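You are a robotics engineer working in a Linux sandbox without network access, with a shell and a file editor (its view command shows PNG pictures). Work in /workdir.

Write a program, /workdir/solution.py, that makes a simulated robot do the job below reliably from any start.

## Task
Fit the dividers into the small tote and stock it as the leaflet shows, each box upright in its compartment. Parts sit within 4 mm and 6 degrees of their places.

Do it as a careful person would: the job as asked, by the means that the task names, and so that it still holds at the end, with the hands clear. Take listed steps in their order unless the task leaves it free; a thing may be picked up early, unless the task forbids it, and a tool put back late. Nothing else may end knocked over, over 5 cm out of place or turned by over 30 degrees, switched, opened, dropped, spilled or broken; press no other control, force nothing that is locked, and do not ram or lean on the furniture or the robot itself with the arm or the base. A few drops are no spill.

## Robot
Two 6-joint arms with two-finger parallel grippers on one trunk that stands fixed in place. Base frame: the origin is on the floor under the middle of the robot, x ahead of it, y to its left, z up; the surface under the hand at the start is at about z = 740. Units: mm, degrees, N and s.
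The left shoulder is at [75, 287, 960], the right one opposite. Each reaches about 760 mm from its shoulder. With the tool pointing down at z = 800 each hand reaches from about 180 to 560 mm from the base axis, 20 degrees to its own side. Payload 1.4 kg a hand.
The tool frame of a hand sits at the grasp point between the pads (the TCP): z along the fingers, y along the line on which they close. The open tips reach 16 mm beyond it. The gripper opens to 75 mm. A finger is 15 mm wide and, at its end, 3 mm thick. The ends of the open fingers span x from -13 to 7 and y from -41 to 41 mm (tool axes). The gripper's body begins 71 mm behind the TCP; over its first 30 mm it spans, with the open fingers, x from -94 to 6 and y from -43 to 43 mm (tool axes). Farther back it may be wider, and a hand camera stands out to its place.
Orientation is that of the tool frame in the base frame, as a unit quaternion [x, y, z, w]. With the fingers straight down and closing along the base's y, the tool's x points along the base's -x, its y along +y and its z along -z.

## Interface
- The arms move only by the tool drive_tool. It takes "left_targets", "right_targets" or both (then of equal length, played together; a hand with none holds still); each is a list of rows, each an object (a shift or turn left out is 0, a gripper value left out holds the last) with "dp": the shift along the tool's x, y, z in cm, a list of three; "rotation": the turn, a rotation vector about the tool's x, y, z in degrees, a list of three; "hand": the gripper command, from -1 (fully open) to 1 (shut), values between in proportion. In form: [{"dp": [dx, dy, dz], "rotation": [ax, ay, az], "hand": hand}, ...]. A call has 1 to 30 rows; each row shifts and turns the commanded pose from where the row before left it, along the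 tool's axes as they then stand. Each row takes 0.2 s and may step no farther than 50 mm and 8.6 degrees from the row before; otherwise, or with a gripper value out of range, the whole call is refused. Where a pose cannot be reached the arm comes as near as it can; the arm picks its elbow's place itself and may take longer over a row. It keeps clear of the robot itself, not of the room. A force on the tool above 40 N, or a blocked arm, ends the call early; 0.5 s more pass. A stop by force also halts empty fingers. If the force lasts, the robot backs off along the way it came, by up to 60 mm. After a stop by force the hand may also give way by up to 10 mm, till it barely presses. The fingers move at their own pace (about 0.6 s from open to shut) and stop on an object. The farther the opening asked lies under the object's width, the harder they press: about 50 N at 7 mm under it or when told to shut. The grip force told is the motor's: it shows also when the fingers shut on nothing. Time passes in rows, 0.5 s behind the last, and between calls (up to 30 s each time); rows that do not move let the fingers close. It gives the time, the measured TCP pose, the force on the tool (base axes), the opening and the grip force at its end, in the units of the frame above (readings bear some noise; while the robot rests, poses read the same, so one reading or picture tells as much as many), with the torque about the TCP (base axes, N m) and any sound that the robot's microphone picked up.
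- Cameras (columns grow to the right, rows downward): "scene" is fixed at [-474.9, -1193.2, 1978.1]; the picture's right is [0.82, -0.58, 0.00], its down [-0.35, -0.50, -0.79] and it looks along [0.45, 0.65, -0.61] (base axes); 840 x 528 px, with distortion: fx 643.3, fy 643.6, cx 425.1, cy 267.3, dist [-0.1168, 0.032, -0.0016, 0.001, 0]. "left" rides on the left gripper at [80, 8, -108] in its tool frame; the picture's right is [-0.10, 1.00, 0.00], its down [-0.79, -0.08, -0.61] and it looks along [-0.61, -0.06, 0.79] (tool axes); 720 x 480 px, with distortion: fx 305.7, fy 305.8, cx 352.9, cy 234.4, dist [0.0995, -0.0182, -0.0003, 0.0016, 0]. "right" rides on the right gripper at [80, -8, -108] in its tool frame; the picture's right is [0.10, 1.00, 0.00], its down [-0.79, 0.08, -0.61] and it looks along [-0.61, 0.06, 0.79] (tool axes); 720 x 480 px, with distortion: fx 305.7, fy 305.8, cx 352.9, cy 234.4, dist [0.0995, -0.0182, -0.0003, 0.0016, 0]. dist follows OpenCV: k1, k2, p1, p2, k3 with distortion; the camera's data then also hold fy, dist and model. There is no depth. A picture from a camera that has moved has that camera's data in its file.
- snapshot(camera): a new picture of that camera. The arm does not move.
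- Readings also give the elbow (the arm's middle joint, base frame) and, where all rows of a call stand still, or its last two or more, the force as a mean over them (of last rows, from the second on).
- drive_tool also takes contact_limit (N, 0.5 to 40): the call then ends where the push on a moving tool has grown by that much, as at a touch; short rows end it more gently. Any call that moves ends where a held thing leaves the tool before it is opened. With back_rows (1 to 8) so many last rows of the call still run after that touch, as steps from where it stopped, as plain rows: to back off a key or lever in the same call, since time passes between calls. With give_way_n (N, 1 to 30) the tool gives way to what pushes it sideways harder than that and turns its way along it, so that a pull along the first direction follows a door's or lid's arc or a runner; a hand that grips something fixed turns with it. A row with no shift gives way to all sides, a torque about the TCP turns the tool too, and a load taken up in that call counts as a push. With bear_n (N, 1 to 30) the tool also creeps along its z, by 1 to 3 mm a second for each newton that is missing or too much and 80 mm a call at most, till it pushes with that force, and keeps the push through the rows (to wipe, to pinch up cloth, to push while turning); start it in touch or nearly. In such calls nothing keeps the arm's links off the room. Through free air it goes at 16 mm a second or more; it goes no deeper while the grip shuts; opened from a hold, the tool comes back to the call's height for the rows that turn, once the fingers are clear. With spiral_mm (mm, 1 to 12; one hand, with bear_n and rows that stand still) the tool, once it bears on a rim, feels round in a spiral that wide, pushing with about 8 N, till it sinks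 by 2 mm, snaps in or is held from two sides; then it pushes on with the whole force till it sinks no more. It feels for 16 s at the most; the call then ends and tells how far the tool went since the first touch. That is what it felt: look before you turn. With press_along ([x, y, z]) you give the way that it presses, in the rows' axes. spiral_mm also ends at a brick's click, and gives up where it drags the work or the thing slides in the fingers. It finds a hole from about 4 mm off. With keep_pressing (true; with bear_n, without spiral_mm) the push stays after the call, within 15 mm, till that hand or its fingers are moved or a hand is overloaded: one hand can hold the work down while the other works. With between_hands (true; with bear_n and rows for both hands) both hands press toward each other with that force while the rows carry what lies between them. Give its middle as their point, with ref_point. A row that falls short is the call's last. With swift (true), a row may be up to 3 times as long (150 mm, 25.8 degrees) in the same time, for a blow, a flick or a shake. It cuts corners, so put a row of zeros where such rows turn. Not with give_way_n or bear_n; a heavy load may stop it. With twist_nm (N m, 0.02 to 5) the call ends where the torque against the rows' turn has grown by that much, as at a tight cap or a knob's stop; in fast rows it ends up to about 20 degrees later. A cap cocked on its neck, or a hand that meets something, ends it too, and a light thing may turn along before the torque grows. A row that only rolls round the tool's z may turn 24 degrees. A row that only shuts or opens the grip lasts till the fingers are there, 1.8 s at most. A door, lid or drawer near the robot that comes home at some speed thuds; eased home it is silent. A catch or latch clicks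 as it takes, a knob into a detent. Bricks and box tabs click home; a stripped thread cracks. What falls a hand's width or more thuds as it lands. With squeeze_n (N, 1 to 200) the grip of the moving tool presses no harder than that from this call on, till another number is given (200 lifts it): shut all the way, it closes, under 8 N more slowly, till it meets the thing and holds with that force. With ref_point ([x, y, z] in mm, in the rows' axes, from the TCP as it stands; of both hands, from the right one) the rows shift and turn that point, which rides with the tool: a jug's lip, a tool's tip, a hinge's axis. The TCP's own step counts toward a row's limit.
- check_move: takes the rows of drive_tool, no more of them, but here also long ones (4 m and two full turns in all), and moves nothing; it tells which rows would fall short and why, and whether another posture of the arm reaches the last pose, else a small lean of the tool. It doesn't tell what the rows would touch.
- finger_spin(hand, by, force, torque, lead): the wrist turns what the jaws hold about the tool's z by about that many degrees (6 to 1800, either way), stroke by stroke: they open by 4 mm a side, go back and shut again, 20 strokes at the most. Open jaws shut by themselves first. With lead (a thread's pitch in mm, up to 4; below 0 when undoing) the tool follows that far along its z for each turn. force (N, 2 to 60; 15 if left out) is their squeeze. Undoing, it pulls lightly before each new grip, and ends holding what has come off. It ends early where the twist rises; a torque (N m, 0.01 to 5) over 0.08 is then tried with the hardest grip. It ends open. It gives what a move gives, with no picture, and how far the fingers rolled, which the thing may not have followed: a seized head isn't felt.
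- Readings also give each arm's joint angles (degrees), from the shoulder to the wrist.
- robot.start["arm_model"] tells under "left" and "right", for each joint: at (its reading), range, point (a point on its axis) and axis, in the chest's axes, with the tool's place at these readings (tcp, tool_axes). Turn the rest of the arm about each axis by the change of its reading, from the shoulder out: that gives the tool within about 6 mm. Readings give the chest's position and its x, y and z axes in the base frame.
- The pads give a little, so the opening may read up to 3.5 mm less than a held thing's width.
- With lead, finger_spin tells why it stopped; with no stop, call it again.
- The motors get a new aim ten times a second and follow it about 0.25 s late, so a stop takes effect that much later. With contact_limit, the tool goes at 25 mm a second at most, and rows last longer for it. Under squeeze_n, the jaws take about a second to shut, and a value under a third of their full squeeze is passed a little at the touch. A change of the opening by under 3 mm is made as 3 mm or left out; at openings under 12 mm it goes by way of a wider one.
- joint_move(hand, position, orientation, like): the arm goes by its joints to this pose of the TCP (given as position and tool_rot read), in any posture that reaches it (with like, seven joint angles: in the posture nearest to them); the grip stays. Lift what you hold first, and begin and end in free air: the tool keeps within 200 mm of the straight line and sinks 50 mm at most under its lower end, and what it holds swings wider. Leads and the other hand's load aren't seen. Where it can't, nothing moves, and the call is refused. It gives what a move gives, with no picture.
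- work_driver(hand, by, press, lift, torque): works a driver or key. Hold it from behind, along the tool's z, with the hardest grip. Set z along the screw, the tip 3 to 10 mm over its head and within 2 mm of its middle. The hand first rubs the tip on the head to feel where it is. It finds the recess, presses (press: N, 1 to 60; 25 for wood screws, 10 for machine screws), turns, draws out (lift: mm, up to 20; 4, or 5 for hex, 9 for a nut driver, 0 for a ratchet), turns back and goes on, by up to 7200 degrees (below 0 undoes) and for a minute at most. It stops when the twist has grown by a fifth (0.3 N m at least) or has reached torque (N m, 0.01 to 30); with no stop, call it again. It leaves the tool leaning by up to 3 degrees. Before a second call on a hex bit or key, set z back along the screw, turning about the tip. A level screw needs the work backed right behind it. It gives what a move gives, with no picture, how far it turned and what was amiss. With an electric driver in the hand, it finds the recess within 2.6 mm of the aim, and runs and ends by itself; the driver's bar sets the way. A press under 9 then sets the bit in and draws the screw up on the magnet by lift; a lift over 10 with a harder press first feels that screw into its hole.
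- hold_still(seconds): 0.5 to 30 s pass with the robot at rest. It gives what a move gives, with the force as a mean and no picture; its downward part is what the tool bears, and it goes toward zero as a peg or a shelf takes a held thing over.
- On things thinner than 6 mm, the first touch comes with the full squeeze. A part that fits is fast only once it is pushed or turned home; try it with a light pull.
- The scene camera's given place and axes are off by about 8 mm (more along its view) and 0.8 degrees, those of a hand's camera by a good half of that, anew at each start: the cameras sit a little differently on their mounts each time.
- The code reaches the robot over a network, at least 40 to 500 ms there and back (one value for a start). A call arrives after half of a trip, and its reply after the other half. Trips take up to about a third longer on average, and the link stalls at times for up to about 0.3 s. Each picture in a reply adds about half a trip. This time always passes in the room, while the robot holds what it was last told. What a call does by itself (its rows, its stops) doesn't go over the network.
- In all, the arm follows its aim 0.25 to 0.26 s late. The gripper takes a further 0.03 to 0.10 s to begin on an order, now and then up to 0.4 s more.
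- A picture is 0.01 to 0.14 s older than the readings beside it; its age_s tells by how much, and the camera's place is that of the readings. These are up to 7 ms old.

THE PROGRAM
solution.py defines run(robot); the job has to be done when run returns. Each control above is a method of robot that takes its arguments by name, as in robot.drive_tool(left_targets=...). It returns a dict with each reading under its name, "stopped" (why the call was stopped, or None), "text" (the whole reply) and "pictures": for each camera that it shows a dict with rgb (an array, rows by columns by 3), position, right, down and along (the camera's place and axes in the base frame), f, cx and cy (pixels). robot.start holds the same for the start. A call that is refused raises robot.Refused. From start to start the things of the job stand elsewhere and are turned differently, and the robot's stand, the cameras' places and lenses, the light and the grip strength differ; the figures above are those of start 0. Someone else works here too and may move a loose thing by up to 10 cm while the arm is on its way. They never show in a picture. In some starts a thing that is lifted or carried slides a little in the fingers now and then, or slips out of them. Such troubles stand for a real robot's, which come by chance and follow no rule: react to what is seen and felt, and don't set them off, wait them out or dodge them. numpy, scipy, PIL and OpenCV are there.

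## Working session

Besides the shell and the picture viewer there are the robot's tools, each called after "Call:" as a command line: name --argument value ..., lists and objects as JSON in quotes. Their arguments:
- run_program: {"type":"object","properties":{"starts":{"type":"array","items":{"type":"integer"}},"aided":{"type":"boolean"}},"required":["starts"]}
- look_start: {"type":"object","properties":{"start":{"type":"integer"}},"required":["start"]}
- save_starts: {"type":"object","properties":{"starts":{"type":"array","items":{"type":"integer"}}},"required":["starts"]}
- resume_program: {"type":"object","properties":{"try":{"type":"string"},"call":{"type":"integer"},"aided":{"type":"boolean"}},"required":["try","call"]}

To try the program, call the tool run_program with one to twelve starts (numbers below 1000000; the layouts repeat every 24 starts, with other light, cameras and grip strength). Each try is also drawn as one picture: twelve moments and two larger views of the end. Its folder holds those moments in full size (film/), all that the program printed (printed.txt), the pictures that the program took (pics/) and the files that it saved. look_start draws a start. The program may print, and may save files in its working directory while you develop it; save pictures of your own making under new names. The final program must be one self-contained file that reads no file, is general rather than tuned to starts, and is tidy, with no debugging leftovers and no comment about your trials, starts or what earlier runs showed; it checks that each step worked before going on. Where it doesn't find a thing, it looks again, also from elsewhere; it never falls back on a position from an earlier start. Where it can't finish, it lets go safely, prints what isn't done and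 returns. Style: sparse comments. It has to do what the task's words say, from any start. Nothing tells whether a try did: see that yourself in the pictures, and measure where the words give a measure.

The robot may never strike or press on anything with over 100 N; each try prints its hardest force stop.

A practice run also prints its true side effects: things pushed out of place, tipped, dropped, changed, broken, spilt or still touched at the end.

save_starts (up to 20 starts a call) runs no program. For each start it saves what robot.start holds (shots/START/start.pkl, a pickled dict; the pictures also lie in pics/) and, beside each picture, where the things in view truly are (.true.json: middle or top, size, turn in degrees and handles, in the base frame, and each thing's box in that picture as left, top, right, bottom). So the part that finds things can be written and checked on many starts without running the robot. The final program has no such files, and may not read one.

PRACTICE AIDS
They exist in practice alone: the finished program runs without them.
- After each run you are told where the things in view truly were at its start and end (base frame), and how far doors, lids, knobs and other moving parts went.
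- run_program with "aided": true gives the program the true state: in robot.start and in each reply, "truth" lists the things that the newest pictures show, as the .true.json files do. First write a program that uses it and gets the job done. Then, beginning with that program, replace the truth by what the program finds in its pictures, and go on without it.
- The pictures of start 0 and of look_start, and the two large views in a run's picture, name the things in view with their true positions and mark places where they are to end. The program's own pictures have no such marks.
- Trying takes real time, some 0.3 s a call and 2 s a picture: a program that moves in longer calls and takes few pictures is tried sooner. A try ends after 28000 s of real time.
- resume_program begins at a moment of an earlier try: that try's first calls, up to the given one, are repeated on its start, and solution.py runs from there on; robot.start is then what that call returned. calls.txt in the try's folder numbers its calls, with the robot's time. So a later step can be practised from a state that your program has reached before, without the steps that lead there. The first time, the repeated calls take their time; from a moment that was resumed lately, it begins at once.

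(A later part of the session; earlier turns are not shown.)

```bash
cd /workdir; cat mod/f_world.py
```

```text
# ---------------------------------------------------------------- seeing

COUNTS = {"tote": 1, "leaflet": 1, "long": 2, "short": 3,
          "blue": 2, "pink": 1, "red": 2, "orange": 2, "purple": 2, "green": 2}


def moved_edges(T, edges):
    return np.concatenate([apply(T, edges[:, :1]), edges[:, 1:] @ T[:3, :3].T], 1)


def thinned(rows, count):
    return rows[np.linspace(0, len(rows) - 1, min(count, len(rows))).astype(int)]


def gap(points, solids, most=100):
    """The distance from each point to the nearest of the solids, up to most."""
    flat = points.reshape(-1, 3)
    nearest, low, high = np.full(len(flat), float(most)), flat.min(0), flat.max(0)
    for T, half in solids:
        middle, extent = T[:3, 3], abs(T[:3, :3]) @ half + most
        if (low < middle + extent).all() and (high > middle - extent).all():
            near = np.flatnonzero(flat[:, 2] < middle[2] + extent[2])
            beyond = abs((flat[near] - middle) @ T[:3, :3]) - half
            nearest[near] = np.minimum(nearest[near], norm(np.maximum(beyond, 0)) + np.minimum(beyond.max(-1), 0))
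    return nearest.reshape(points.shape[:-1])


class World:
    def __init__(self, state, arms):
        self.state, self.arms, self.things = state, arms, []
        self.notes = []
        self.leads, self.stands, self.surveyed = [], {}, False

    @property
    def tote(self):
        return self.of_kind("tote")[0]

    def over_tote(self, points):
        return np.any([(abs(apply(inverse(tote.pose()), np.atleast_2d(points))[:, :2]) < tote.shape.half[:2]).all(1)
                       for tote in self.of_kind("tote")], 0)

    def missing(self):
        return [kind for kind, count in COUNTS.items() if len(self.of_kind(kind)) < count]

    def of_kind(self, kind):
        return [thing for thing in self.things if thing.kind == kind]

    def forget(self, thing):
        self.things.remove(thing)
        self.state.reset(thing.slot, 0)
        self.state.unused.append(thing.slot)

    def lose(self, thing):
        """Forgets a thing, but keeps its last place as a lead for the search."""
        if thing in self.things:
            self.leads.append((thing.kind, thing.pose()))
            self.forget(thing)

    def solids(self, but=()):
        return [solid for thing in self.things if thing not in but for solid in thing.solids()]

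    def see(self, arm, picture):
        """Corrects the arm and the things by one picture, and returns the things that it confirms."""
        arm.moved_to(solve_joints(arm.sign, arm.camera_read(picture) @ inverse(arm.camera.anchor)))
        view = self.develop(arm, picture)
        if arm.finger_fits < 3 and arm.opening > 74:
            view.covered = np.zeros_like(view.covered)
            arm.finger_fits += self.track(arm, view, [arm.fingers], 0.75).get(arm.fingers, 0) > 0.75
            view.covered = self.covered(arm)
        self.view = view
        for thing in self.things:
            if not thing.held and not thing.seated:
                thing.loosen(thing.leeway(0.08, 3 / thing.shape.half.max()))
        before = self.state.copy()
        for _ in range(3):
            shares = self.track(arm, view, self.things)
            if len(shares) < 3 or np.mean([share > 0.6 for share in shares.values()]) >= 0.4:
                break
            self.state.restore(before)
        else:
            if self.uncertainty(arm) > 4:
                return {}
        for thing in sorted(shares, key=lambda thing: thing.kind != "tote"):
            shares[thing] = self.review(arm, view, thing)
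        self.discover(arm, view, shares)
        for kind in self.missing() * self.surveyed:
            self.seek(arm, view, kind, shares)
        for thing, share in shares.items():
            if share > 0.6:
                thing.misses = 0
                self.tell_top(arm, view, thing)
            elif share < 0.35 and thing in self.things and self.absent(arm, view, thing):
                thing.misses += 1
                if thing.misses > 1:
                    self.notes.append(("forget", thing.kind, thing.pose()[:3, 3].round(), share))
                    self.lose(thing)
        return {thing: share for thing, share in shares.items() if thing in self.things}

    def absent(self, arm, view, thing):
        """Whether a thing that ought to be in plain view is not there."""
        if thing.held or thing.seated or thing.kind in ("tote", "leaflet"):
            return False
        shown, tinted = self.tinted(arm, view, thing, thing.shape.skin)
        return shown.sum() >= 14 and tinted[shown].mean() < 0.25 and self.agreement(arm, view, thing)[2] >= 30

    def tell_top(self, arm, view, thing):
        """Weighs the marks of a thing that may have tumbled, and turns its frame over if they lie at the other end."""
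        if thing.top_proof < 40 and thing in self.things:
            (shown, here), (shown_too, there) = (self.tinted(arm, view, thing, thing.shape.marks * mirror)
                                                 for mirror in (1, (1, 1, -1)))
            thing.top_proof += sum(there & shown & shown_too) - sum(here & shown & shown_too)
            self.notes.append(("top", thing.kind, thing.top_proof, sum(shown & shown_too)))
            if thing.top_proof <= -5:
                thing.top_proof, thing.fallen = -thing.top_proof, True
                thing.attach(thing.parent, thing.local() @ turn(X, 180), thing.leeway(1.5, 1.5, 0.5))

    def uncertainty(self, arm):
        """By how many mm the camera may miss the best known thing."""
        rates = [self.relative(arm, thing)[1][:3] for thing in self.things if not thing.parent]
        return min([np.sqrt(np.trace(J @ self.state.P @ J.T)) for J in rates], default=99)

    def agreement(self, arm, view, thing):
        """The share of a thing's edge points that agree with the picture: in all, and for the worst direction."""
        edges = self.in_sight(arm, view, [thing]).get(thing)
        if edges is None:
            return 0, 0, 0
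        agree = abs(view.edge_offsets(self.relative(arm, thing)[0], edges, 2)[0]) < 0.9
        axis = abs(edges[:, 1]).argmax(1)
        return agree.mean(), min([agree[axis == k].mean() for k in range(3) if sum(axis == k) >= 8], default=1), len(edges)

    def review(self, arm, view, thing):
        """Fits a thing afresh if it seems to have shifted, and returns its agreement."""
        share, worst, count = self.agreement(arm, view, thing)
        if count < 30 or (share > 0.65 and worst > 0.35):
            return share
        before, anchor = self.state.copy(), thing.anchor
        for sigma in thing.freedom():
            thing.attach(thing.parent, anchor if thing.seated else thing.local(), sigma)
            self.track(arm, view, [thing, *(child for child in self.things if child.parent is thing)], 0.7)
            new_share, new_worst, new_count = self.agreement(arm, view, thing)
            better = new_share > 0.72 and new_worst > 0.55 and new_share + new_worst > share + worst + 0.3 and new_count > 0.7 * count
            self.notes.append(("review", thing.kind, round(share, 2), round(worst, 2), count, round(new_share, 2), round(new_worst, 2), self.state.x[thing.slot].round(1), better))
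            if better:
                return new_share
            thing.anchor = anchor
            self.state.restore(before)
        return share

    def covered(self, arm):
        return arm.lens.cover([part for limb in self.arms for part in limb.outline(arm.camera)], 5)

    def develop(self, arm, picture):
        covered = self.covered(arm)
        spots = apply(inverse(arm.camera.pose()), grid(range(200, 620, 6), range(-560, 560, 6), [TABLE]))
        at, clear = arm.lens.locate(spots, covered)
        colours = picture["rgb"][at][clear] + 1.0
        red, blue = np.log(colours[:, ::2] / colours[:, 1:2]).T
        colours = colours[(red > 0.04) & (red < 0.42) & (blue < -0.08) & (blue > -0.4) & (red - blue > 0.2)]
        if len(colours) > 300:
            arm.table_tints.append(np.median(colours, 0))
        return View(picture["rgb"], arm.lens, covered, np.median(arm.table_tints or [TABLE_TINT], 0))

    def in_sight(self, arm, view, things):
        """The edge points of each thing that nothing hides."""
        camera, solids, sights = arm.camera.pose(), self.solids(), {}
        for thing in things:
            points = apply(thing.pose(), thing.shape.edges[:, 0])
            seen = apply(inverse(camera), points)
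            clear = view.lens.locate(seen, view.covered)[1] & (norm(seen) < 800)
            if clear.any():
                clear[clear] = ~hidden(camera[:3, 3], points[clear], solids)
            if clear.sum() >= 12:
                sights[thing] = thing.shape.edges[clear]
        return sights

    @staticmethod
    def relative(arm, thing):
        """A thing's pose in the camera's frame, and the rates of its twist by the state."""
        T = thing.pose()
        return inverse(arm.camera.pose()) @ T, adjoint(inverse(T)) @ (thing.jacobian() - arm.camera.jacobian())

    def align(self, arm, view, sights):
        """Searches coarsely wherever the state is too uncertain for the fine fit to catch."""
        P = self.state.P.copy()
        relations = {thing: self.relative(arm, thing) for thing in sights}
        rates = {thing: view.edge_offsets(T, thinned(sights[thing], 20), 2)[1] @ J for thing, (T, J) in relations.items()}

        def blur(thing):
            return np.sqrt(np.mean(np.sum(rates[thing] @ P * rates[thing], 1)).clip(0))

        standing = [thing for thing in sights if not thing.held]
        for group in [standing] * (len(standing) > 1) + [[thing] for thing in sights]:
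            lead = min(group, key=blur)
            if blur(lead) < 1.3 or sum(len(sights[thing]) for thing in group) < 20:
                continue
            T, J = self.relative(arm, lead)
            S = J @ P @ J.T + 1e-4 * np.eye(6)
            root = np.linalg.cholesky(S)
            edges = thinned(np.concatenate([moved_edges(inverse(lead.pose()) @ thing.pose(), sights[thing])
                                            for thing in group]), 140)
            count = int(np.clip(150 * blur(lead), 400, 3000))
            best = climb(lambda v, tolerance: (view.edge_score(T @ from_twist(v @ root.T), edges, tolerance)
                                               - 0.1 * (v ** 2).sum(1)),
                         RNG.normal(size=(2 * count, 6)) * 1.3, np.full(6, 0.5), min(3 * blur(lead), 16), count)
            found, gain = T @ from_twist(root @ best), P @ J.T @ np.linalg.inv(S)
            for _ in range(2):
                self.state.x += gain @ to_twist(inverse(self.relative(arm, lead)[0]) @ found)
            P -= gain @ J @ P

    def track(self, arm, view, things, least=0.5, search=True):
        """An iterated Kalman update from those of the things whose edges agree with the picture."""
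        state, prior = self.state, self.state.x.copy()
        if search:
            self.align(arm, view, self.in_sight(arm, view, things))
        sights = self.in_sight(arm, view, things)
        agreement = {}
        for reach in (5, 4, 3, 3, 2, 2):
            rates, weights, pulls = [], [], []
            for thing, edges in sights.items():
                T, J = self.relative(arm, thing)
                offsets, slopes = view.edge_offsets(T, edges, reach)
                agreement[thing] = np.mean(abs(offsets) < 0.45 * reach)
                if agreement[thing] > (least if reach == 2 else 0.4):
                    trust = 100 / max(len(edges), 40) * min(1, 300 / norm(T[:3, 3])) ** 2
                    w = trust * (abs(offsets) < 50) / (1 + (3 * offsets / reach) ** 2) ** 2
                    rates.append(J)
                    weights.append(slopes.T * w @ slopes @ J)
                    pulls.append(slopes.T @ (w * offsets))
            if not rates:
                state.x[:] = prior
                return agreement
            J, HJ = np.vstack(rates), np.vstack(weights)
            gain = np.linalg.solve((np.eye(len(J)) + HJ @ state.P @ J.T).T, J @ state.P).T
            state.x[:] = prior + gain @ (np.concatenate(pulls) + HJ @ (state.x - prior))
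        state.P -= gain @ HJ @ state.P
        state.P[:] = (state.P + state.P.T) / 2
        return agreement

    def tinted(self, arm, view, thing, skin):
        """Which of these points of a thing are in sight, and which have its tint."""
        T, camera = thing.pose(), arm.camera.pose()
        at, loom = view.sample(inverse(camera) @ T, skin)
        covered = hidden(camera[:3, 3], apply(T, skin[:, 0]), self.solids(but=[thing]))
        return (loom > 0) & ~covered, view.tints[thing.shape.tint][at]

    @staticmethod
    def extent(arm, view, things):
        return view.lens.cover([apply(inverse(arm.camera.pose()) @ T, half * CORNERS)
                                for thing in things for T, half in thing.solids()], 4)

    def scatter(self, arm, view, mask, turns, points, levels):
        """Middles for a turned shape at these heights that bring these points of it onto pixels of the mask,
        and which of them are worth a try."""
        camera, pixels = arm.camera.pose(), np.argwhere(mask & ~view.covered)[:, ::-1]
        if len(pixels) < 120:
            return None, np.zeros(0, bool)
        rays = view.lens.rays(pixels[RNG.integers(len(pixels), size=len(turns))]) @ camera[:3, :3].T
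        points = apply(turns, points[RNG.integers(len(points), size=(len(turns), 1))])[:, 0]
        ranges = (levels + points[:, 2] - camera[2, 3]) / np.minimum(rays[:, 2], -1e-3)
        middles = camera[:3, 3] + rays * ranges[:, None] - points
        near = ((middles[:, :2] > WORK_AREA[0]) & (middles[:, :2] < WORK_AREA[1])).all(1)
        near &= (ranges > 50) & (ranges * norm(rays) < 620)
        return middles, near & (near.mean() * len(pixels) >= 80)

    def guess_standing(self, arm, view, kind, taken):
        """The likeliest pose on the table of a thing of this kind among the pixels not yet explained."""
        shape, back = SHAPES[kind], inverse(arm.camera.pose())
        level, edges = TABLE + 6 * (kind in DIVIDERS) + shape.half[2], thinned(shape.edges, 70)
        fresh = view.tints[shape.tint] & ~taken
        yaws = RNG.uniform(-90, 90, 3000) * (0.4 if kind in ("tote", "leaflet") else 1)
        middles, near = self.scatter(arm, view, fresh, turn(Z, yaws), shape.top, level)
        if not near.any():
            return None

        def poses(v):
            return shift(v[..., 0], v[..., 1], level) @ turn(Z, v[..., 2])

        def score(v, tolerance):
            T = back @ poses(v)
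            at, loom = view.sample(T, shape.skin)
            return (view.edge_score(T, edges, tolerance)
                    + ((loom > 0) * np.where(fresh[at], 0.5, -0.8)).sum(-1) * 40 / len(shape.skin))

        sigma = np.array([5, 5, 250 / shape.half.max()])
        best = climb(score, np.column_stack([middles[:, :2], yaws])[near], sigma, 12, 500)
        return poses(best) if score(best[None], 3)[0] > 4 else None

    def guess_fallen(self, arm, view, kind):
        """Likely poses, of any tilt and height, of a thing of this kind."""
        shape, camera = FALLEN[kind], arm.camera.pose()
        edges, count = thinned(shape.edges, 80), 5000
        tint = cv2.morphologyEx(view.tints[shape.tint].astype(np.uint8), cv2.MORPH_OPEN, np.ones((3, 3), np.uint8))
        tint = cv2.morphologyEx(tint, cv2.MORPH_CLOSE, np.ones((15, 15), np.uint8)) > 0
        fresh = tint & ~self.extent(arm, view, [thing for thing in self.things
                                                if shape.tint in ("white", FALLEN[thing.kind].tint)])
        worth = np.where(fresh, 1.0, np.where(self.extent(arm, view, self.things), -0.2, -1.2))
        area = 8 * (shape.half.prod() / shape.half).sum() / len(shape.skin)
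        flat = RNG.random((count, 1)) < 0.4
        turns = np.column_stack([RNG.uniform(-180, 180, count), [0, 90] + RNG.normal(0, 25, (count, 2)) * ~flat])
        turns = pose(rotation=Rotation.from_euler("ZYX", turns, degrees=True).as_matrix())
        levels = TABLE + abs(turns[:, 2, :3]) @ shape.half + RNG.uniform(0, 90, count) * RNG.integers(2, size=count)
        middles, near = self.scatter(arm, view, fresh, turns, shape.skin[:, 0], levels)
        if not near.any():
            return
        # Each guess: the direction and the depth of the middle, and the rotation, all in the camera's frame.
        crowd = to_twist(inverse(camera) @ pose(middles[near]) @ turns[near])
        crowd[:, :2] /= crowd[:, 2:3]
        weight = area * np.median(crowd[:, 2]) ** 2 / 250

        def poses(v):
            return from_twist(np.concatenate([v[..., :2] * v[..., 2:3], v[..., 2:]], -1))

        def score(v, tolerance):
            T = poses(v)
            at, loom = view.sample(T, shape.skin)
            heights = (camera @ T)[:, 2]
            lowest = heights[:, 3] - abs(heights[:, :3]) @ shape.half - TABLE
            return (view.edge_score(T, edges, tolerance) + weight * (loom * worth[at]).sum(-1)
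                    - abs(lowest - np.clip(lowest, 0, 100)))

        for _ in range(3):
            yield camera @ poses(climb(score, RNG.permutation(crowd)[:count // 2],
                                       np.array([0.02, 0.02, 14, 9, 9, 9]), 20, 800, 9))

    def discover(self, arm, view, shares):
        """Adds the things that stand on the table in the picture and were not known there."""
        taken = self.extent(arm, view, [thing for thing, share in shares.items() if share > 0.5])
        for kind in ("purple", "blue", "green", "orange", "red", "tote", "leaflet", "long", "short"):
            misses = 0
            while misses < 2 and self.state.unused and (kind in BOXES or COUNTS[kind] > sum(
                    shares.get(thing, 1) > 0.5 for thing in self.of_kind(kind))):
                T = self.guess_standing(arm, view, kind, taken)
                if T is None:
                    break
                name = self.shade(arm, view, T) if kind == "red" else kind
                before = self.state.copy()
                thing = Thing(self.state, name, None, shift(z=SHAPES[name].half[2] - SHAPES[kind].half[2]) @ T,
                              (25, 25, 0.1, 0.05, 0.05, 10))
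                inside = self.surveyed and kind in (*BOXES, *DIVIDERS) and self.over_tote(T[:3, 3])
                rivals = [other for other in self.things if self.overlap(thing, other)]
                self.things = [other for other in self.things if other not in rivals] + [thing]
                found = not inside and self.convincing(arm, view, thing) and all(
                    not other.seated and (other.kind == name or shares.get(other, 0) < 0.5) for other in rivals)
                taken |= self.extent(arm, view, [thing])
                self.things += rivals
                if found:
                    shares[self.adopt(thing, rivals)] = 1
                else:
                    self.state.restore(before)
                    self.forget(thing)
                    misses += 1

    def seek(self, arm, view, kind, shares):
        """Looks for a missing thing in its places in the tote, and then in any pose at all."""
        if kind in ("tote", "leaflet") or not self.of_kind("tote"):
            return
        for parent, anchor in itertools.chain([(self.tote, local) for name, local in SLOTS if name == kind],
                                              ((None, T) for T in self.guess_fallen(arm, view, kind))):
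            before = self.state.copy()
            thing = Thing(self.state, kind, parent, anchor, 0, fallen=not parent)
            thing.loosen(thing.freedom()[0])
            self.things.append(thing)
            if self.convincing(arm, view, thing) and not any(self.overlap(thing, other) for other in self.things[:-1]):
                shares[self.adopt(thing, [])] = 1
                return
            self.state.restore(before)
            self.forget(thing)

    def adopt(self, thing, rivals):
        """Lets a new find take the place of what was wrongly believed to be there."""
        if self.surveyed and len(thing.shape.marks):
            thing.top_proof = 0
        if thing.kind in ("tote", "leaflet") and len(self.of_kind(thing.kind)) > 1:
            rivals = rivals + self.of_kind(thing.kind)[:1]
        for other in set(rivals):
            if other.kind == thing.kind:
                for child in self.things:
                    child.parent = thing if child.parent is other else child.parent
            self.forget(other)
        return thing

    @staticmethod
    def overlap(thing, other):
        if other.held:
            return False
        if norm(thing.pose()[:3, 3] - other.pose()[:3, 3]) < (5 if thing.seated or thing.fallen else 20):
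            return other.kind != "tote"
        depth = gap(apply(thing.pose(), thing.shape.edges[:, 0] * 0.98), other.solids())
        return (depth < (-2.5 if thing.parent or thing.fallen else 0.5)).mean() > 0.05

    def shade(self, arm, view, T):
        """Tells the red box from the pink one by its top."""
        top = grid(range(-22, 23, 3), range(-22, 23, 3), [BOXES["red"] / 2])
        at, clear = view.lens.locate(apply(inverse(arm.camera.pose()) @ T, top), view.covered)
        redness = np.percentile(view.redness[at][clear], 70) if clear.any() else 0
        self.notes.append(("shade", round(float(redness), 2)))
        return "red" if redness > 0.56 else "pink"

    def convincing(self, arm, view, thing):
        """Fits a supposed thing to the picture, and tells whether it is plainly there."""
        self.track(arm, view, [thing], 0.7, search=thing.parent is not None)
        shape, camera = thing.shape, arm.camera.pose()
        share, worst, count = self.agreement(arm, view, thing)
        shown, tinted = self.tinted(arm, view, thing, shape.skin)
        if thing.fallen:
            self.notes.append(("try", thing.kind, to_twist(thing.pose()).round(), *np.round([share, worst, count, tinted[shown].mean()], 2)))
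        if share < 0.7 or worst < 0.5 or count < 40 or 2 * tinted[shown].sum() <= shown.sum():
            return False
        self.leads.append((thing.kind, thing.pose()))
        offsets, slopes = view.edge_offsets(self.relative(arm, thing)[0], self.in_sight(arm, view, [thing])[thing], 2)
        slopes = slopes[abs(offsets) < 0.9][:, thing.leeway(1, 1) > 0]
        sigma = np.sqrt(np.trace(np.linalg.inv(slopes.T @ slopes + 1e-3 * np.eye(slopes.shape[1]))[:2, :2]))
        top = apply(thing.pose(), shape.skin[:, 0] if thing.fallen else shape.top)
        clear = view.lens.locate(apply(inverse(camera), top), view.covered)[1]
        clear &= ~hidden(camera[:3, 3], top, self.solids(but=[thing]))
        least = 0.6 if thing.fallen else {"tote": 0.4, "leaflet": 0.2, "long": 0.93, "short": 0.93}.get(thing.kind, 0.6)
        self.notes.append(("new", thing.kind, thing.pose()[:3, 3].round(), *np.round([share, worst, count, clear.mean(), sigma], 2), clear.mean() >= least and sigma < 1.5))
        return clear.mean() >= least and sigma < (3 if thing.fallen else 1.5)
```

```bash
cd /workdir; cat mod/g_arm.py mod/h_job.py
```

```text
# ---------------------------------------------------------------- moving

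DITHER = np.outer([1.6, -1.6, 1.3, -1.1, 0.9, -0.7, 0.4, 0], FRICTION * [1, 1, -1, 1, 1, 1])
MOST_BIAS = np.array([0.6, 1.4, 1.0, 2.5, 1.5, 1.2])
CRUISE = 868
PARKED = np.array([-35, -12, 105, 70, 90, 0.0])
# What the robot keeps clear of by its own readings: its plate, its column and the arms' feet.
TRUNK = [(shift(30, 0, 830), np.array([139, 440, 36])), (shift(0, 0, 1200), np.array([65, 65, 500])),
         *[(shift(60, y, 930), np.array([68, 68, 70])) for y in (-300, 300)]]


def way_out(T):
    """The direction in which open fingers come and go: upward along their pads, or else straight back."""
    straight = (abs(T[..., 2, 1:2]) > 0.5) | (T[..., 2, 3:] > CRUISE)
    return np.where(straight, -T[..., :3, 2], unit(Z - T[..., 2, 1:2] * T[..., :3, 1]))


class Mishap(Exception):
    """A step did not go as planned; the job takes stock and goes on."""


class Arm(Limb):
    def __init__(self, robot, state, side):
        super().__init__(state, side, robot.start)
        self.robot, self.grip_force = robot, 0
        self.aim, self.bias, self.rows_since_sync = self.q, np.zeros(6), np.inf

    def read(self, reply):
        self.moved_to(self.joints_read(reply))
        self.opening, self.grip_force = reply[self.side + "_opening"], reply[self.side + "_finger_force"]

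    def send(self, rows, **options):
        for k in range(0, len(rows), 30):
            reply = self.robot.drive_tool(**{self.side + "_targets": rows[k:k + 30]}, **options)
            self.read(reply)
            trouble = reply["stopped"] or next((key for key in reply if "out of reach" in key), None)
            if trouble:
                self.aim, self.bias, self.rows_since_sync = self.q, np.zeros(6), np.inf
                raise Mishap(f"{self.side} arm: {trouble}")
        self.rows_since_sync += len(rows)

    def resync(self):
        """Makes the commanded pose known: rows only add to it, and their errors add up."""
        T = forward(self.sign, self.aim)
        try:
            self.read(self.robot.joint_move(hand=self.side, position=T[:3, 3].tolist(),
                                            orientation=Rotation.from_matrix(T[:3, :3]).as_quat().tolist(),
                                            like=np.insert(self.aim, 2, 0).tolist()))
            self.rows_since_sync = 0
        except self.robot.Refused:
            note("REFUSED resync")
            pass

    def drive(self, waypoints, speed=40, **options):
        """Goes through joint waypoints, in rows of at most speed mm."""
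        if self.rows_since_sync == np.inf:
            self.resync()
        path = [self.aim]
        for q in waypoints:
            way = forward(self.sign, np.linspace(path[-1], q, 9))
            steps = to_twist(inverse(way[:-1]) @ way[1:])
            count = 8 * max(norm(steps[:, :3]).max() / speed, norm(steps[:, 3:]).max() / min(speed / 5, 8))
            path += list(np.linspace(path[-1], q, 1 + max(1, int(np.ceil(count))))[1:])
        poses = forward(self.sign, np.array(path))
        self.aim = path[-1]
        self.send([{"dp": (step[:3] / 10).tolist(), "rotation": step[3:].tolist()}
                   for step in to_twist(inverse(poses[:-1]) @ poses[1:])], **options)

    def set_opening(self, opening, **options):
        self.send([{"hand": float(np.clip(1 - opening / 37.5, -1, 1))}, {}], **options)

    def reach(self, T):
        q = self.joints_for(T)
        if np.min(joint_margin(q)) < -0.5:
            raise Mishap(f"out of the {self.side} arm's reach")
        return q

    def raised(self, T, height, direction=Z):
        """The pose off T by that height, or as far as the arm reaches."""
        rises = pose(np.outer(np.linspace(0, height, 25), direction)) @ T
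        return rises[np.cumprod(joint_margin(self.joints_for(rises[1:])) > 2).sum()]

    def glide(self, T, speed=15, dither=DITHER, free=True, **options):
        """Goes in a straight line, leading each joint by its friction, and comes to rest there."""
        start = self.pose()
        twist = to_twist(inverse(start) @ T)
        count = int(np.ceil(max(norm(twist[:3]) / speed, norm(twist[3:]) * 5 / speed, 1)))
        line = np.vstack([self.q, self.reach(start @ from_twist(np.arange(1, count + 1)[:, None] / count * twist))])
        lead = FRICTION * np.clip(np.diff(line, axis=0) / 0.2, -1, 1) * 0.8
        self.drive([*(line[1:] + lead + self.bias), *(line[-1] + self.bias + dither)], **options)
        if len(dither) and free:
            self.learn(line[-1])

    def settle(self, T):
        """Shakes the joints free of their friction at a pose nearby."""
        q = self.reach(T)
        self.drive(q + self.bias + DITHER)
        self.learn(q)

    def learn(self, q):
        """Takes a part of the miss into the bias; less of what mere friction may explain."""
        miss = np.clip(q - self.q, -2.5 * FRICTION, 2.5 * FRICTION)
        self.bias = np.clip(self.bias + 0.8 * miss - 0.4 * np.clip(miss, -FRICTION, FRICTION), -MOST_BIAS, MOST_BIAS)

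    def lift(self, height, direction=Z, speed=15):
        self.glide(self.raised(self.pose(), height, direction), speed, DITHER[:0])

    def withdraw(self):
        """Takes the open fingers away from what stands between them."""
        self.bias, direction = np.zeros(6), way_out(self.pose())
        self.lift(26, direction, 8)
        self.lift(max(CRUISE - self.pose()[2, 3], 35), direction)

    def clearance(self, q, solids, opening=None, load=None, between=(), other=None):
        """The room in mm around the arm at each row of joints; the fingers may touch the solids between them."""
        q, opening = np.atleast_2d(q), self.opening if opening is None else opening
        slight = np.concatenate([finger_points(opening, side) for side in (-1, 1)] + ([] if load is None else [load]), -2)
        true, read = self.frames(q), with_tool(link_frames(self.sign, q))
        centres, points = self.ball_centres(true), apply(true[:, 6], slight)
        radii, hand = self.balls[:, 3] + np.where(self.links < 3, 10, 4), self.links > 2
        rooms = [np.minimum(gap(centres, [*solids, *between]), centres[..., 2] - TABLE) - radii,
                 np.minimum(gap(points, solids, 35), points[..., 2] - TABLE),
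                 gap(self.ball_centres(read)[:, hand], TRUNK) - radii[hand] + 10,
                 gap(apply(read[:, 6], slight), TRUNK, 35)]
        if other is not None:
            rooms.append((norm(centres[:, :, None] - other[:, :3]) - other[:, 3]).min(2) - radii - 15)
            rooms.append((norm(points[:, ::3, None] - other[:, :3]) - other[:, 3]).min(2) - 15)
        return np.hstack(rooms).min(1)

    def load(self):
        return apply(self.held.local(), thinned(SHAPES[self.held.kind].edges[:, 0], 90)) if self.held else None

    def bulk(self, q=None, loaded=True):
        """Balls (x, y, z, radius) that take in the arm and, with the smallest radius, its fingers and load."""
        frames = self.frames(self.q if q is None else q)
        slight = np.vstack([finger_points(self.opening, side)[::4] for side in (-1, 1)]
                           + ([self.load()[::2]] if self.held and loaded else []))
        return np.vstack([np.column_stack([self.ball_centres(frames), self.balls[:, 3]]),
                          np.column_stack([apply(frames[6], slight), np.full(len(slight), 4)])])

    def route(self, goal, solids, other):
        """Joint waypoints that keep the arm and its load clear on the way to the goal, or None."""
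        def room(q):
            return self.clearance(q, solids, load=self.load(), other=other)

        ends = np.array([self.q, goal])
        tools, rooms = self.pose(ends), room(ends)

        def free(a, b):
            way = np.linspace(a, b, 2 + int(abs(b - a).max() / 3))
            off = norm(self.pose(way)[:, None, :3, 3] - tools[:, :3, 3])
            return (room(way) >= np.minimum((rooms - 3 + 0.15 * off).min(1), 22)).all()

        if free(self.q, goal):
            return [goal]
        inward = (self.stand.anchor[:3, 3] - tools[:, :3, 3]) * [1, 1, 0]
        for attempt in range(200):
            raised = pose(inward * RNG.uniform(-0.002 * attempt, min(0.02 * attempt, 0.5), (2, 1))
                          + Z * RNG.uniform(20, 60 + 2 * attempt, (2, 1)))
            vias = self.joints_for(raised @ tools) + RNG.normal(size=(2, 6)) * max(attempt - 30, 0) / 8
            if joint_margin(vias).min() > 3 and free(self.q, vias[0]) and free(vias[1], goal):
                middle = vias.mean(0) + (PARKED - vias.mean(0)) * [0, 1, 1, 0, 0, 0] * RNG.uniform(0.2, 1)
                if free(*vias):
                    return [*vias, goal]
                if free(vias[0], middle) and free(middle, vias[1]):
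                    return [vias[0], middle, vias[1], goal]
        return None


# ---------------------------------------------------------------- going places and looking

def slab(top):
    """The space over the whole table up to that height."""
    return shift(520, 0, TABLE), np.array([400, 800, top - TABLE])


class Cell:
    def __init__(self, robot):
        self.robot, state = robot, Filter(46)
        self.arms = [Arm(robot, state, side) for side in ("right", "left")]
        self.world = World(state, self.arms)

    def other(self, arm):
        return self.arms[arm is self.arms[0]]

    def obstacles(self, but=()):
        solids = self.world.solids(but=[*but, *(arm.held for arm in self.arms)])
        solids += [stand for kind, stand in self.world.stands.items() if kind not in but]
        if not self.world.surveyed:
            solids.append(slab(870))
        if not self.world.of_kind("leaflet"):
            solids.append((shift(800, 0, TABLE), np.array([200, 380, 280])))
        return solids

    def travel(self, arm, goal):
        """Goes to these joints, if it can above all that someone may have moved unseen."""
        solids, other = self.obstacles(), self.other(arm).bulk()
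        high = arm.clearance([arm.q, goal], [slab(828)], load=arm.load()).min() > 0
        way = high and arm.route(goal, [*solids, slab(828)], other) or arm.route(goal, solids, other)
        if not way:
            raise Mishap(f"no free way for the {arm.side} arm")
        arm.bias = arm.bias * 0.5
        arm.drive(way, 28 if arm.held else 42)
        if arm.rows_since_sync > 200:
            arm.resync()

    def park(self, arm):
        if abs(arm.aim - PARKED).max() > 1:
            self.travel(arm, PARKED)

    def look(self, arm):
        return self.world.see(arm, self.robot.snapshot(camera=arm.side)["pictures"][arm.side])

    def viewpoint(self, arm, targets, worth, ranges, other=None, count=3000):
        """Joints from which the camera has the best view; worth(eyes, visible) rates each candidate."""
        azimuth, slant = RNG.uniform(-180, 180, count), RNG.uniform(5, 60, count)
        aims = targets[RNG.integers(len(targets), size=(count, 3))]
        aims = np.where(RNG.random((count, 1)) < 0.5, aims.mean(1), aims[:, 0])
        cameras = (pose(aims) @ turn(Z, azimuth) @ turn(X, 180 + slant) @ shift(z=-RNG.uniform(*ranges, count))
                   @ turn(Z, RNG.normal(0, 20, count)) @ turn(X, -RNG.uniform(15, 30, count)))
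        joints = arm.joints_for(cameras @ inverse(arm.camera.local()))
        reached = joint_margin(joints) > 8
        joints, cameras = joints[reached], cameras[reached]
        other = self.other(arm).bulk() if other is None else other
        eyes = cameras[:, :3, 3]
        visible = arm.lens.locate(apply(inverse(cameras), targets), arm.lens.cover(arm.outline(arm.camera)[:3], 14, rim=16))[1]
        visible &= ~hidden(eyes, targets, self.world.solids(but=[limb.held for limb in self.arms]))
        sight = targets - eyes[:, None]
        for *centre, radius in other[other[:, 3] > 4]:
            along = np.clip((sight * (centre - eyes[:, None])).sum(-1) / (sight ** 2).sum(-1), 0, 1)
            visible &= norm(eyes[:, None] + along[..., None] * sight - centre) > radius + 5
        rating = worth(eyes, visible) * (1 - abs(joints - arm.q).max(1) / 900)
        order = np.argsort(-rating)
        for best in (order[k:k + 25] for k in range(0, len(order), 25)):
            roomy = arm.clearance(joints[best], self.obstacles(), load=arm.load(), other=other) > 25
            if roomy.any():
                return joints[best[roomy][0]], rating[best[roomy][0]], visible[best[roomy][0]]
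        return arm.q, 0, np.zeros(len(targets), bool)

    def inspect(self, points, arms=None, ranges=(170, 400)):
        """Looks at these points, all in one picture if it can, with the arm that sees them best."""
        def worth(eyes, visible):
            return visible.mean(1) ** 4 * (1 - norm(eyes - points.mean(0)) / 1200)

        options = [(*self.viewpoint(arm, points, worth, ranges), arm) for arm in arms or self.arms]
        q, _, _, arm = max(options, key=lambda option: option[1])
        self.travel(arm, q)
        return self.look(arm)

    def survey(self):
        """Looks over the table until everything has been seen."""
        spots = grid(range(180, 830, 45), range(-680, 580, 45), [830])
        unseen = np.ones(len(spots))

        def in_range(eyes):
            return norm(spots - eyes[:, None]) < np.minimum(500, 1.7 * (eyes[:, 2:] - 830))

        for turn_number in range(30):
            arm = self.arms[turn_number // 4 % 2]
            searching = self.world.surveyed or turn_number >= 8
            if searching and not self.world.missing():
                break
            self.park(self.other(arm))
            leads = [lead for lead in self.world.leads if lead[0] in self.world.missing()]
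            if searching and turn_number % 2 == 0 and leads:
                kind, T = leads[-1 - turn_number // 2 % len(leads)]
                self.inspect(apply(T, 1.15 * SHAPES[kind].top), ranges=(220, 450))
                continue

            def worth(eyes, visible):
                return (visible * in_range(eyes)) @ unseen

            q, _, visible = self.viewpoint(arm, spots, worth, (260, 420))
            self.travel(arm, q)
            self.look(arm)
            unseen[visible & in_range(arm.camera.pose()[None, :3, 3])[0]] *= 0.3
        self.world.surveyed = True
```

```bash
cd /workdir; cat mod/i_plan.py; cat mod/z_debug.py
```

```text
# ---------------------------------------------------------------- planning

Move = collections.namedtuple("Move", "cost arm thing grasp goal handover", defaults=[False])
NO_MOVE = Move(np.inf, None, None, None, None)
EASY, HARD = 15, 40


def cheapest(moves):
    return min([NO_MOVE, *moves], key=lambda move: move.cost)


def grasps_from_above(pitches, alongs, levels, scale):
    """Tool poses whose fingertips reach down to the levels, and what speaks against each."""
    pitch, along, level = grid(pitches, alongs, levels).T
    tip = 15 * np.cos(np.radians(pitch)) + 6 * abs(np.sin(np.radians(pitch)))
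    return shift(along, 0, level + tip) @ pointing(0, pitch), (along / scale) ** 2 + (pitch / 20) ** 2


def grasps_of(kind, any_side=False):
    """Tool poses in a thing's frame, and what speaks against each."""
    half = SHAPES[kind].half
    if kind in BOXES:
        grasps, costs = grasps_from_above((-20, -10, 0, 10, 20, 30, 37, 44, 51, 58, 65, 71), (0, -6, -12, -17), [half[2] - 22], 6)
        more, extra = grasps_from_above(range(-90, 91, 9), [0], (-8, 6), 6)
        extra = 3 + extra / 10
    else:
        alongs = np.arange(24 - half[0], half[0] - 22, 7)
        grasps, costs = grasps_from_above((-40, -30, -20, -10, 0, 10, 20, 30, 37, 44, 51, 58), alongs, [half[2] - 22], 28)
        more, extra = grasps_from_above(range(-20, 41, 10), alongs[::2], (-3, -8), 28)
        more, extra = turn(X, 90) @ more, 12 + 2 * extra
    if not any_side:
        return grasps, costs
    grasps, costs = np.concatenate([grasps, more]), np.concatenate([costs, extra])
    return np.concatenate([grasps, turn(X, 180) @ grasps]), np.tile(costs, 2)


def crowding(grasps):
    """What speaks against a grasp of a divider if the other hand is to take it by the middle."""
    hand = apply(grasps, np.array([(0, 0, 0), (-94, 0, -60), (90, 0, -120)]))[..., 0]
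    return (np.maximum(45 - (hand * np.sign(hand[..., :1])).min(-1), 0) / 14) ** 2


def turns_of(kind):
    return turn(Z, np.arange(0, 360, 90 if kind in BOXES else 180))


def nearest_turn(kind, T, goal):
    """The one among the like turns of a goal that lies nearest to T."""
    goals = goal @ turns_of(kind)
    return goals[np.argmax(np.trace(inverse(goals) @ T, 0, 1, 2))]


def misfit(kind, T, goal):
    return to_twist(inverse(goal) @ nearest_turn(kind, goal, T))


def openings_for(kind, grasp):
    """How far the fingers may open beside a thing, the widest first."""
    width = 2 * abs(grasp[..., :3, 1]) @ SHAPES[kind].half
    return np.minimum(width[..., None] + (23, 18, 14, 10), 75)


class Planner(Cell):
    def __init__(self, robot):
        super().__init__(robot)
        self.setbacks, self.errand = [], None

    def place_of(self, slot):
        return self.world.tote.pose() @ slot[1]

    def occupant(self, slot):
        """The thing that stands in a slot, well or not."""
        for thing in self.world.of_kind(slot[0]):
            twist = misfit(thing.kind, thing.pose(), self.place_of(slot))
            if not thing.held and norm(twist[:3]) < 20 and norm(twist[3:]) < 25:
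                return thing
        return None

    def loose(self):
        placed = [self.occupant(slot) for slot in SLOTS]
        return [thing for thing in self.world.things if thing not in placed and thing.kind in (*BOXES, *DIVIDERS)]

    def strain(self, arm, thing, T, grasps, rise, but=(), least=1, askew=0):
        """What it costs to have the thing at T in each grasp and each of its like turns; infinite where it cannot be."""
        tools = T @ turn(Z, askew) @ turns_of(thing.kind) @ grasps[:, None]
        rises = pose(way_out(tools)[:, :, None] * np.array([[0], [45], [rise]]))
        joints = arm.joints_for(rises @ tools[:, :, None])
        margin = joint_margin(joints).min(-1)
        able = margin > least + 2
        cost = np.where(able, np.maximum(12 - margin, 0) / 2, np.inf)
        if able.any():
            openings = openings_for(thing.kind, inverse(T) @ tools[able])[:, -1].repeat(2)
            room = arm.clearance(joints[able][:, :2].reshape(-1, 6), self.obstacles(but=[thing, *but]),
                                 openings, between=thing.solids(T)).reshape(-1, 2).min(1)
            cost[able] += np.where(room > least, np.maximum(7 - room, 0), np.inf)
        for limb, tool in self.setbacks:
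            if limb is arm:
                off = inverse(tool) @ tools
                cost += 12 * np.exp(-(norm(off[..., :3, 3]) / 30) ** 2 - 12 * (3 - np.trace(off[..., :3, :3], 0, -2, -1)))
        return cost

    def best_move(self, thing, goal, memo, start=None, but=(), rise=88):
        """The cheapest way to bring a thing to a goal in one hold, as if the things in but were not there.

        Without a goal, it is the best hold for a handover. A box that cannot be taken squarely is taken askew.
        """
        start = thing.pose() if start is None else start
        any_side = thing.fallen and (start[2, 2] < 0.95 or goal is None or goal[2, 2] < 0.95)
        grasps, costs = grasps_of(thing.kind, any_side)

        def strain(arm, T, height, least=1, askew=0):
            key = (arm, thing, T.tobytes(), height, askew, any_side, *but)
            if key not in memo:
                memo[key] = self.strain(arm, thing, T, grasps, height, but, least, askew)
            return memo[key]

        best = Move(np.inf, None, thing, None, goal)
        for askew, arm in itertools.product((0, -18, 18) if thing.kind in BOXES and not any_side else [0], self.arms):
            if best.cost < abs(askew) * 2:
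                break
            picks = strain(arm, start, 45, -3 if thing.fallen and thing.kind in DIVIDERS else 1, askew)
            total = picks.min(1) + abs(askew) + costs * (1 + abs(askew) / 30)
            if total.min() < best.cost:
                total += crowding(grasps) - 0.6 * costs if goal is None else strain(arm, goal, rise).min(1)
                k = np.argmin(total)
                if total[k] < best.cost:
                    grasp = turn(Z, askew) @ turns_of(thing.kind)[np.argmin(picks[k])] @ grasps[k]
                    best = Move(total[k], arm, thing, grasp, goal)
        return best

    def best_way(self, thing, goal, memo, start=None, but=()):
        """The best move to a goal; that of a divider may go by way of the other hand."""
        move = self.best_move(thing, goal, memo, start, but)
        if thing.kind in DIVIDERS and move.cost > 22:
            pick = self.best_move(thing, None, memo, start, but)
            if pick.cost + 22 < move.cost:
                return pick._replace(cost=pick.cost + 22, goal=goal, handover=True)
        return move

    def free_spots(self, box, near, away=None, lying=False):
        """Poses on the table with room around them for a box, the handiest first."""
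        spots = grid(range(220, 561, 20), range(-560, 501, 20), [TABLE + 10])
        room = gap(spots, self.obstacles(but=[box]))
        free = (room > 52 + 18 * lying) & ~self.world.over_tote(spots) & (away is None or norm(spots[:, :2] - away) > 230)
        spots, room = spots[free], room[free]
        spots = spots[np.argsort(norm(spots[:, :2] - near) - 3 * room + RNG.uniform(0, 120, len(spots)))][:60]
        return (shift(spots[:, 0], spots[:, 1], TABLE + box.shape.half[0 if lying else 2])
                @ turn(Z, RNG.uniform(-180, 180, len(spots))) @ turn(Y, 90 * lying))

    def relay(self, box, goal, stops, memo):
        """The first of two moves that bring a box to its goal by way of one of the stops."""
        found = []
        for stop in stops:
            first = self.best_move(box, stop, memo)
            cost = first.cost + 6 + (self.best_move(box, goal, memo, stop).cost if first.arm else 0)
            found += [first._replace(cost=cost)] * int(cost < np.inf)
            if len(found) > 5:
                break
        return cheapest(found)

    def detour(self, box, goal, memo):
        """The first move of a way over the table; a lying box may have to be turned before it can be stood up."""
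        near = (goal + box.pose())[:2, 3] * [0.3, 0.5]
        stops = self.free_spots(box, near)
        best = self.relay(box, goal, stops, memo)
        for stop in stops[:8 * box.fallen]:
            best = best if best.arm else self.relay(box, stop, self.free_spots(box, near, lying=True)[:30], memo)
        return best

    def unblock(self, thing, goal, memo):
        """A move that takes away the box that hinders a thing most."""
        def cost(but):
            return self.best_way(thing, None if thing.fallen else goal, memo, but=but).cost

        spot, found = thing.pose()[:2, 3], []
        for box in self.loose():
            if box.kind in BOXES and box is not thing and min(norm(box.pose()[:2, 3] - [spot, goal[:2, 3]])) < 220:
                if cost([box]) + 6 < cost([]):
                    away = cheapest(self.best_move(box, stop, memo)
                                    for stop in self.free_spots(box, box.pose()[:2, 3], spot)[:12])
                    found.append(away._replace(cost=away.cost + cost([box]) + 6 + HARD * thing.fallen))
        return cheapest(found)

    def assign(self, slots, memo):
        """A direct move for each of the slots; what has fallen is not left out."""
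        moves = []
        for kind in dict.fromkeys(kind for kind, _ in slots):
            goals = [self.place_of(slot) for slot in slots if slot[0] == kind]
            things = [thing for thing in self.loose() if thing.kind == kind]
            table = [[self.best_way(thing, goal, memo) for thing in things] for goal in goals]
            moves += min(([row[k] for row, k in zip(table, order)]
                          for order in itertools.permutations(range(len(things)), min(len(goals), len(things)))),
                         key=lambda chosen: sum(min(move.cost, HARD) - 2 * HARD * move.thing.fallen for move in chosen))
        return moves

    def plan(self, slots):
        """The next move: for what has fallen, or else for the slot that is hardest to fill."""
        memo = {}
        for move in sorted(self.assign(slots, memo), key=lambda move: (not move.thing.fallen, -move.cost)):
            if move.cost > EASY:
                move = cheapest([move, self.unblock(move.thing, move.goal, memo),
                                 self.detour(move.thing, move.goal, memo) if move.thing.kind in BOXES else NO_MOVE])
            if move.arm:
                return move
        return NO_MOVE

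    def plan_drag(self, kind, slots):
        """A small move of a stand, by one of its dividers, that brings them all within easy reach; else NO_MOVE."""
        dividers = [thing for thing in self.world.of_kind(kind) if not thing.parent and not thing.fallen]
        (place, half), memo, others = self.world.stands[kind], {}, self.obstacles(but=[kind, *dividers])
        points = np.vstack([apply(place, grid(*[np.linspace(-1, 1, 9)] * 2, [1]) * half)]
                           + [apply(divider.pose(), divider.shape.edges[::3, 0]) for divider in dividers])

        def cost_after(D, divider):
            return min(self.best_way(divider, self.place_of(slot), memo, D @ divider.pose(), dividers).cost for slot in slots)

        dividers.sort(key=lambda divider: -cost_after(np.eye(4), divider))
        best = NO_MOVE._replace(cost=min(cost_after(np.eye(4), dividers[0]), 99) - 10)
        for _ in range(100 * (best.cost > 5)):
            twist = np.array([*turn(Z, RNG.uniform(0, 360))[:3, 0] * RNG.uniform(10, 38), 0, 0, RNG.uniform(-22, 22)])
            way = place @ from_twist(np.linspace(0.2, 1, 5)[:, None] * twist) @ inverse(place)
            if gap(apply(way, points), others).min() < min(8, gap(points, others).min()):
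                continue
            cost = 0
            for divider in dividers:
                if cost < best.cost:
                    cost = max(cost, cost_after(way[-1], divider) + norm(twist) / 20)
            for divider in dividers * int(cost < best.cost):
                move = self.best_move(divider, way[-1] @ divider.pose(), memo, but=dividers, rise=45)
                if cost + move.cost / 5 < best.cost:
                    best = move._replace(cost=cost + move.cost / 5)
        return best if best.arm else NO_MOVE

    def plan_handover(self, giver, goal):
        """The joints at which one arm offers its divider, and the grasp in which the other takes it."""
        divider, taker, solids, count = giver.held, self.other(giver), self.obstacles(), 4000
        grasps, costs = grasps_of(divider.kind)
        costs = np.minimum(costs + self.strain(taker, divider, goal, grasps, 88).min(1),
                           HARD + 0.4 * costs + crowding(grasps))
        grasps = (turns_of(divider.kind) @ grasps[np.argsort(costs), None]).reshape(-1, 4, 4)
        back = shift(z=(0, -65))
        tools = (pose(RNG.uniform((240, -140, 900), (460, 140, 1050), (count, 3)))
                 @ pointing(RNG.uniform(-180, 180, count), RNG.uniform(0, 100, count)) @ turn(Z, RNG.uniform(-120, 120, count)))
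        offers = giver.joints_for(tools[:, None] @ back)
        margins = joint_margin(offers).min(1)
        offered, offers, margins = tools[margins > 12] @ divider.local(), offers[margins > 12], margins[margins > 12]
        for grasp in grasps:
            takes = taker.joints_for((offered @ grasp)[:, None] @ back)
            margin = np.minimum(margins, joint_margin(takes).min(1)) * ((offered @ grasp)[:, 2, 3] > CRUISE + 25)
            for k in np.argsort(-1 * (margin > 12) * (np.minimum(margin, 25) + 10 * offered[:, 2, 2]))[:3]:
                if (margin[k] > 12
                        and taker.clearance(takes[k], solids, 26, between=divider.solids(offered[k]),
                                            other=giver.bulk(offers[k, 0], loaded=False)).min() > 8
                        and giver.clearance(offers[k], solids, 75, other=taker.bulk(takes[k, 0])).min() > 0
                        and giver.clearance(offers[k, 0], [*solids, slab(828)], load=giver.load())[0] > 10):
                    return offers[k, 0], grasp
        raise Mishap(f"no way is found to hand the {divider.name} over")


# ---------------------------------------------------------------- development only
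import time as _time, pickle as _pickle, traceback as _tb, os as _os
np.set_printoptions(precision=2, suppress=True, linewidth=220)
_NAMES = {'small tote': 'tote', 'long divider': 'long', 'short divider': 'short', 'candle bulb box': 'blue', 'gauze box': 'pink', 'loose tea box': 'red', 'hand cream box': 'orange', 'ear plug box': 'purple', 'small battery box': 'green'}
_D = dict(n=0, t0=_time.time(), calls=[], job=None, truth=None, sim=0)


def note(*a):
    with open('log.txt', 'a') as f:
        print(f"[{_D['n']:3d}]", *[round(float(x), 2) if isinstance(x, (float, np.floating)) else x for x in a], file=f)


def _overlay(world, arm, view, ag):
    im = np.clip(view.rgb, 0, 255).astype(np.uint8)
    cs, _ = cv2.findContours(view.covered.astype(np.uint8), cv2.RETR_LIST, cv2.CHAIN_APPROX_NONE); cv2.drawContours(im, cs, -1, (255, 0, 255), 1)
    for t, e in world.in_sight(arm, view, world.things).items():
        T = inverse(arm.camera.pose()) @ t.pose(); uv = view.lens.pixels(apply(T, e[:, 0])); o = view.edge_offsets(T, e, 2)[0]
        for p, k in zip(uv, o): cv2.circle(im, tuple((p * 16).round().astype(int)), 12, (0, 255, 0) if abs(k) < .9 else (255, 0, 0), -1, cv2.LINE_AA, 4)
        cv2.putText(im, f"{t.kind[:3]}{ag.get(t, -1):.2f}", tuple(uv.mean(0).astype(int)), 0, .4, (255, 255, 0))
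    return im


_see = World.see


def _see_logged(self, arm, picture):
    self.notes = []
    t = _time.time()
    ag = _see(self, arm, picture)
    _D['n'] += 1
    note('  see', arm.side[0], round(_time.time() - t, 1), ' '.join(f'{k.kind[:3]}{"*" if k.parent in self.arms else ""}{v:.2f}' for k, v in ag.items()))
    for k in self.notes:
        if k[-1] is not False and k[-1] is not np.False_ and k[0] != 'shade' or k[0] == 'review': note('       ', *k)
    if _os.path.exists('log.txt'):
        cv2.imwrite(f"v{_D['n']:03d}.jpg", _overlay(self, arm, self.view, ag)[..., ::-1], [1, 88])
    return ag


World.see = _see_logged


class _Recorder:
    def __init__(self, robot):
        self.robot, self.start, self.Refused = robot, robot.start, robot.Refused

    def __getattr__(self, name):
        def call(**k):
            r = getattr(self.robot, name)(**k)
            _D['calls'].append((name, k, r))
            _D['sim'] = r.get('time', _D['sim'])
            if r.get('stopped'): note('STOPPED', r['stopped'])
            snd = [l for l in r.get('text', '').split('\n') if 'sound' in l.lower() or 'hear' in l.lower()]
            if snd: note('SOUND', snd)
            return r
        return call


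_run = run
_init = Job.__init__


def _init2(self, robot):
    _D['job'] = self
    _init(self, robot)


Job.__init__ = _init2


def _report():
    job = _D['job']
    truth = {}
    for name, k, r in _D['calls']:
        if name == 'snapshot' and r.get('truth'):
            _D['truth'] = r['truth']
    for t in job.world.things:
        if t.parent is job.world.tote: note('FINAL', t.kind, to_twist(t.local()))
    note('FINAL tote', to_twist(job.world.tote.pose()))


def run(robot):
    cv2.setNumThreads(1)
    try:
        _run(_Recorder(robot))
        _report()
    except Exception:
        note(_tb.format_exc())
        print(_tb.format_exc()[-500:])
    finally:
        print('pictures', _D['n'], 'calls', len(_D['calls']), 'sim', _D['sim'], 'real', round(_time.time() - _D['t0']))
        _pickle.dump(dict(start=robot.start, calls=_D['calls']), open('log.pkl', 'wb'))
```

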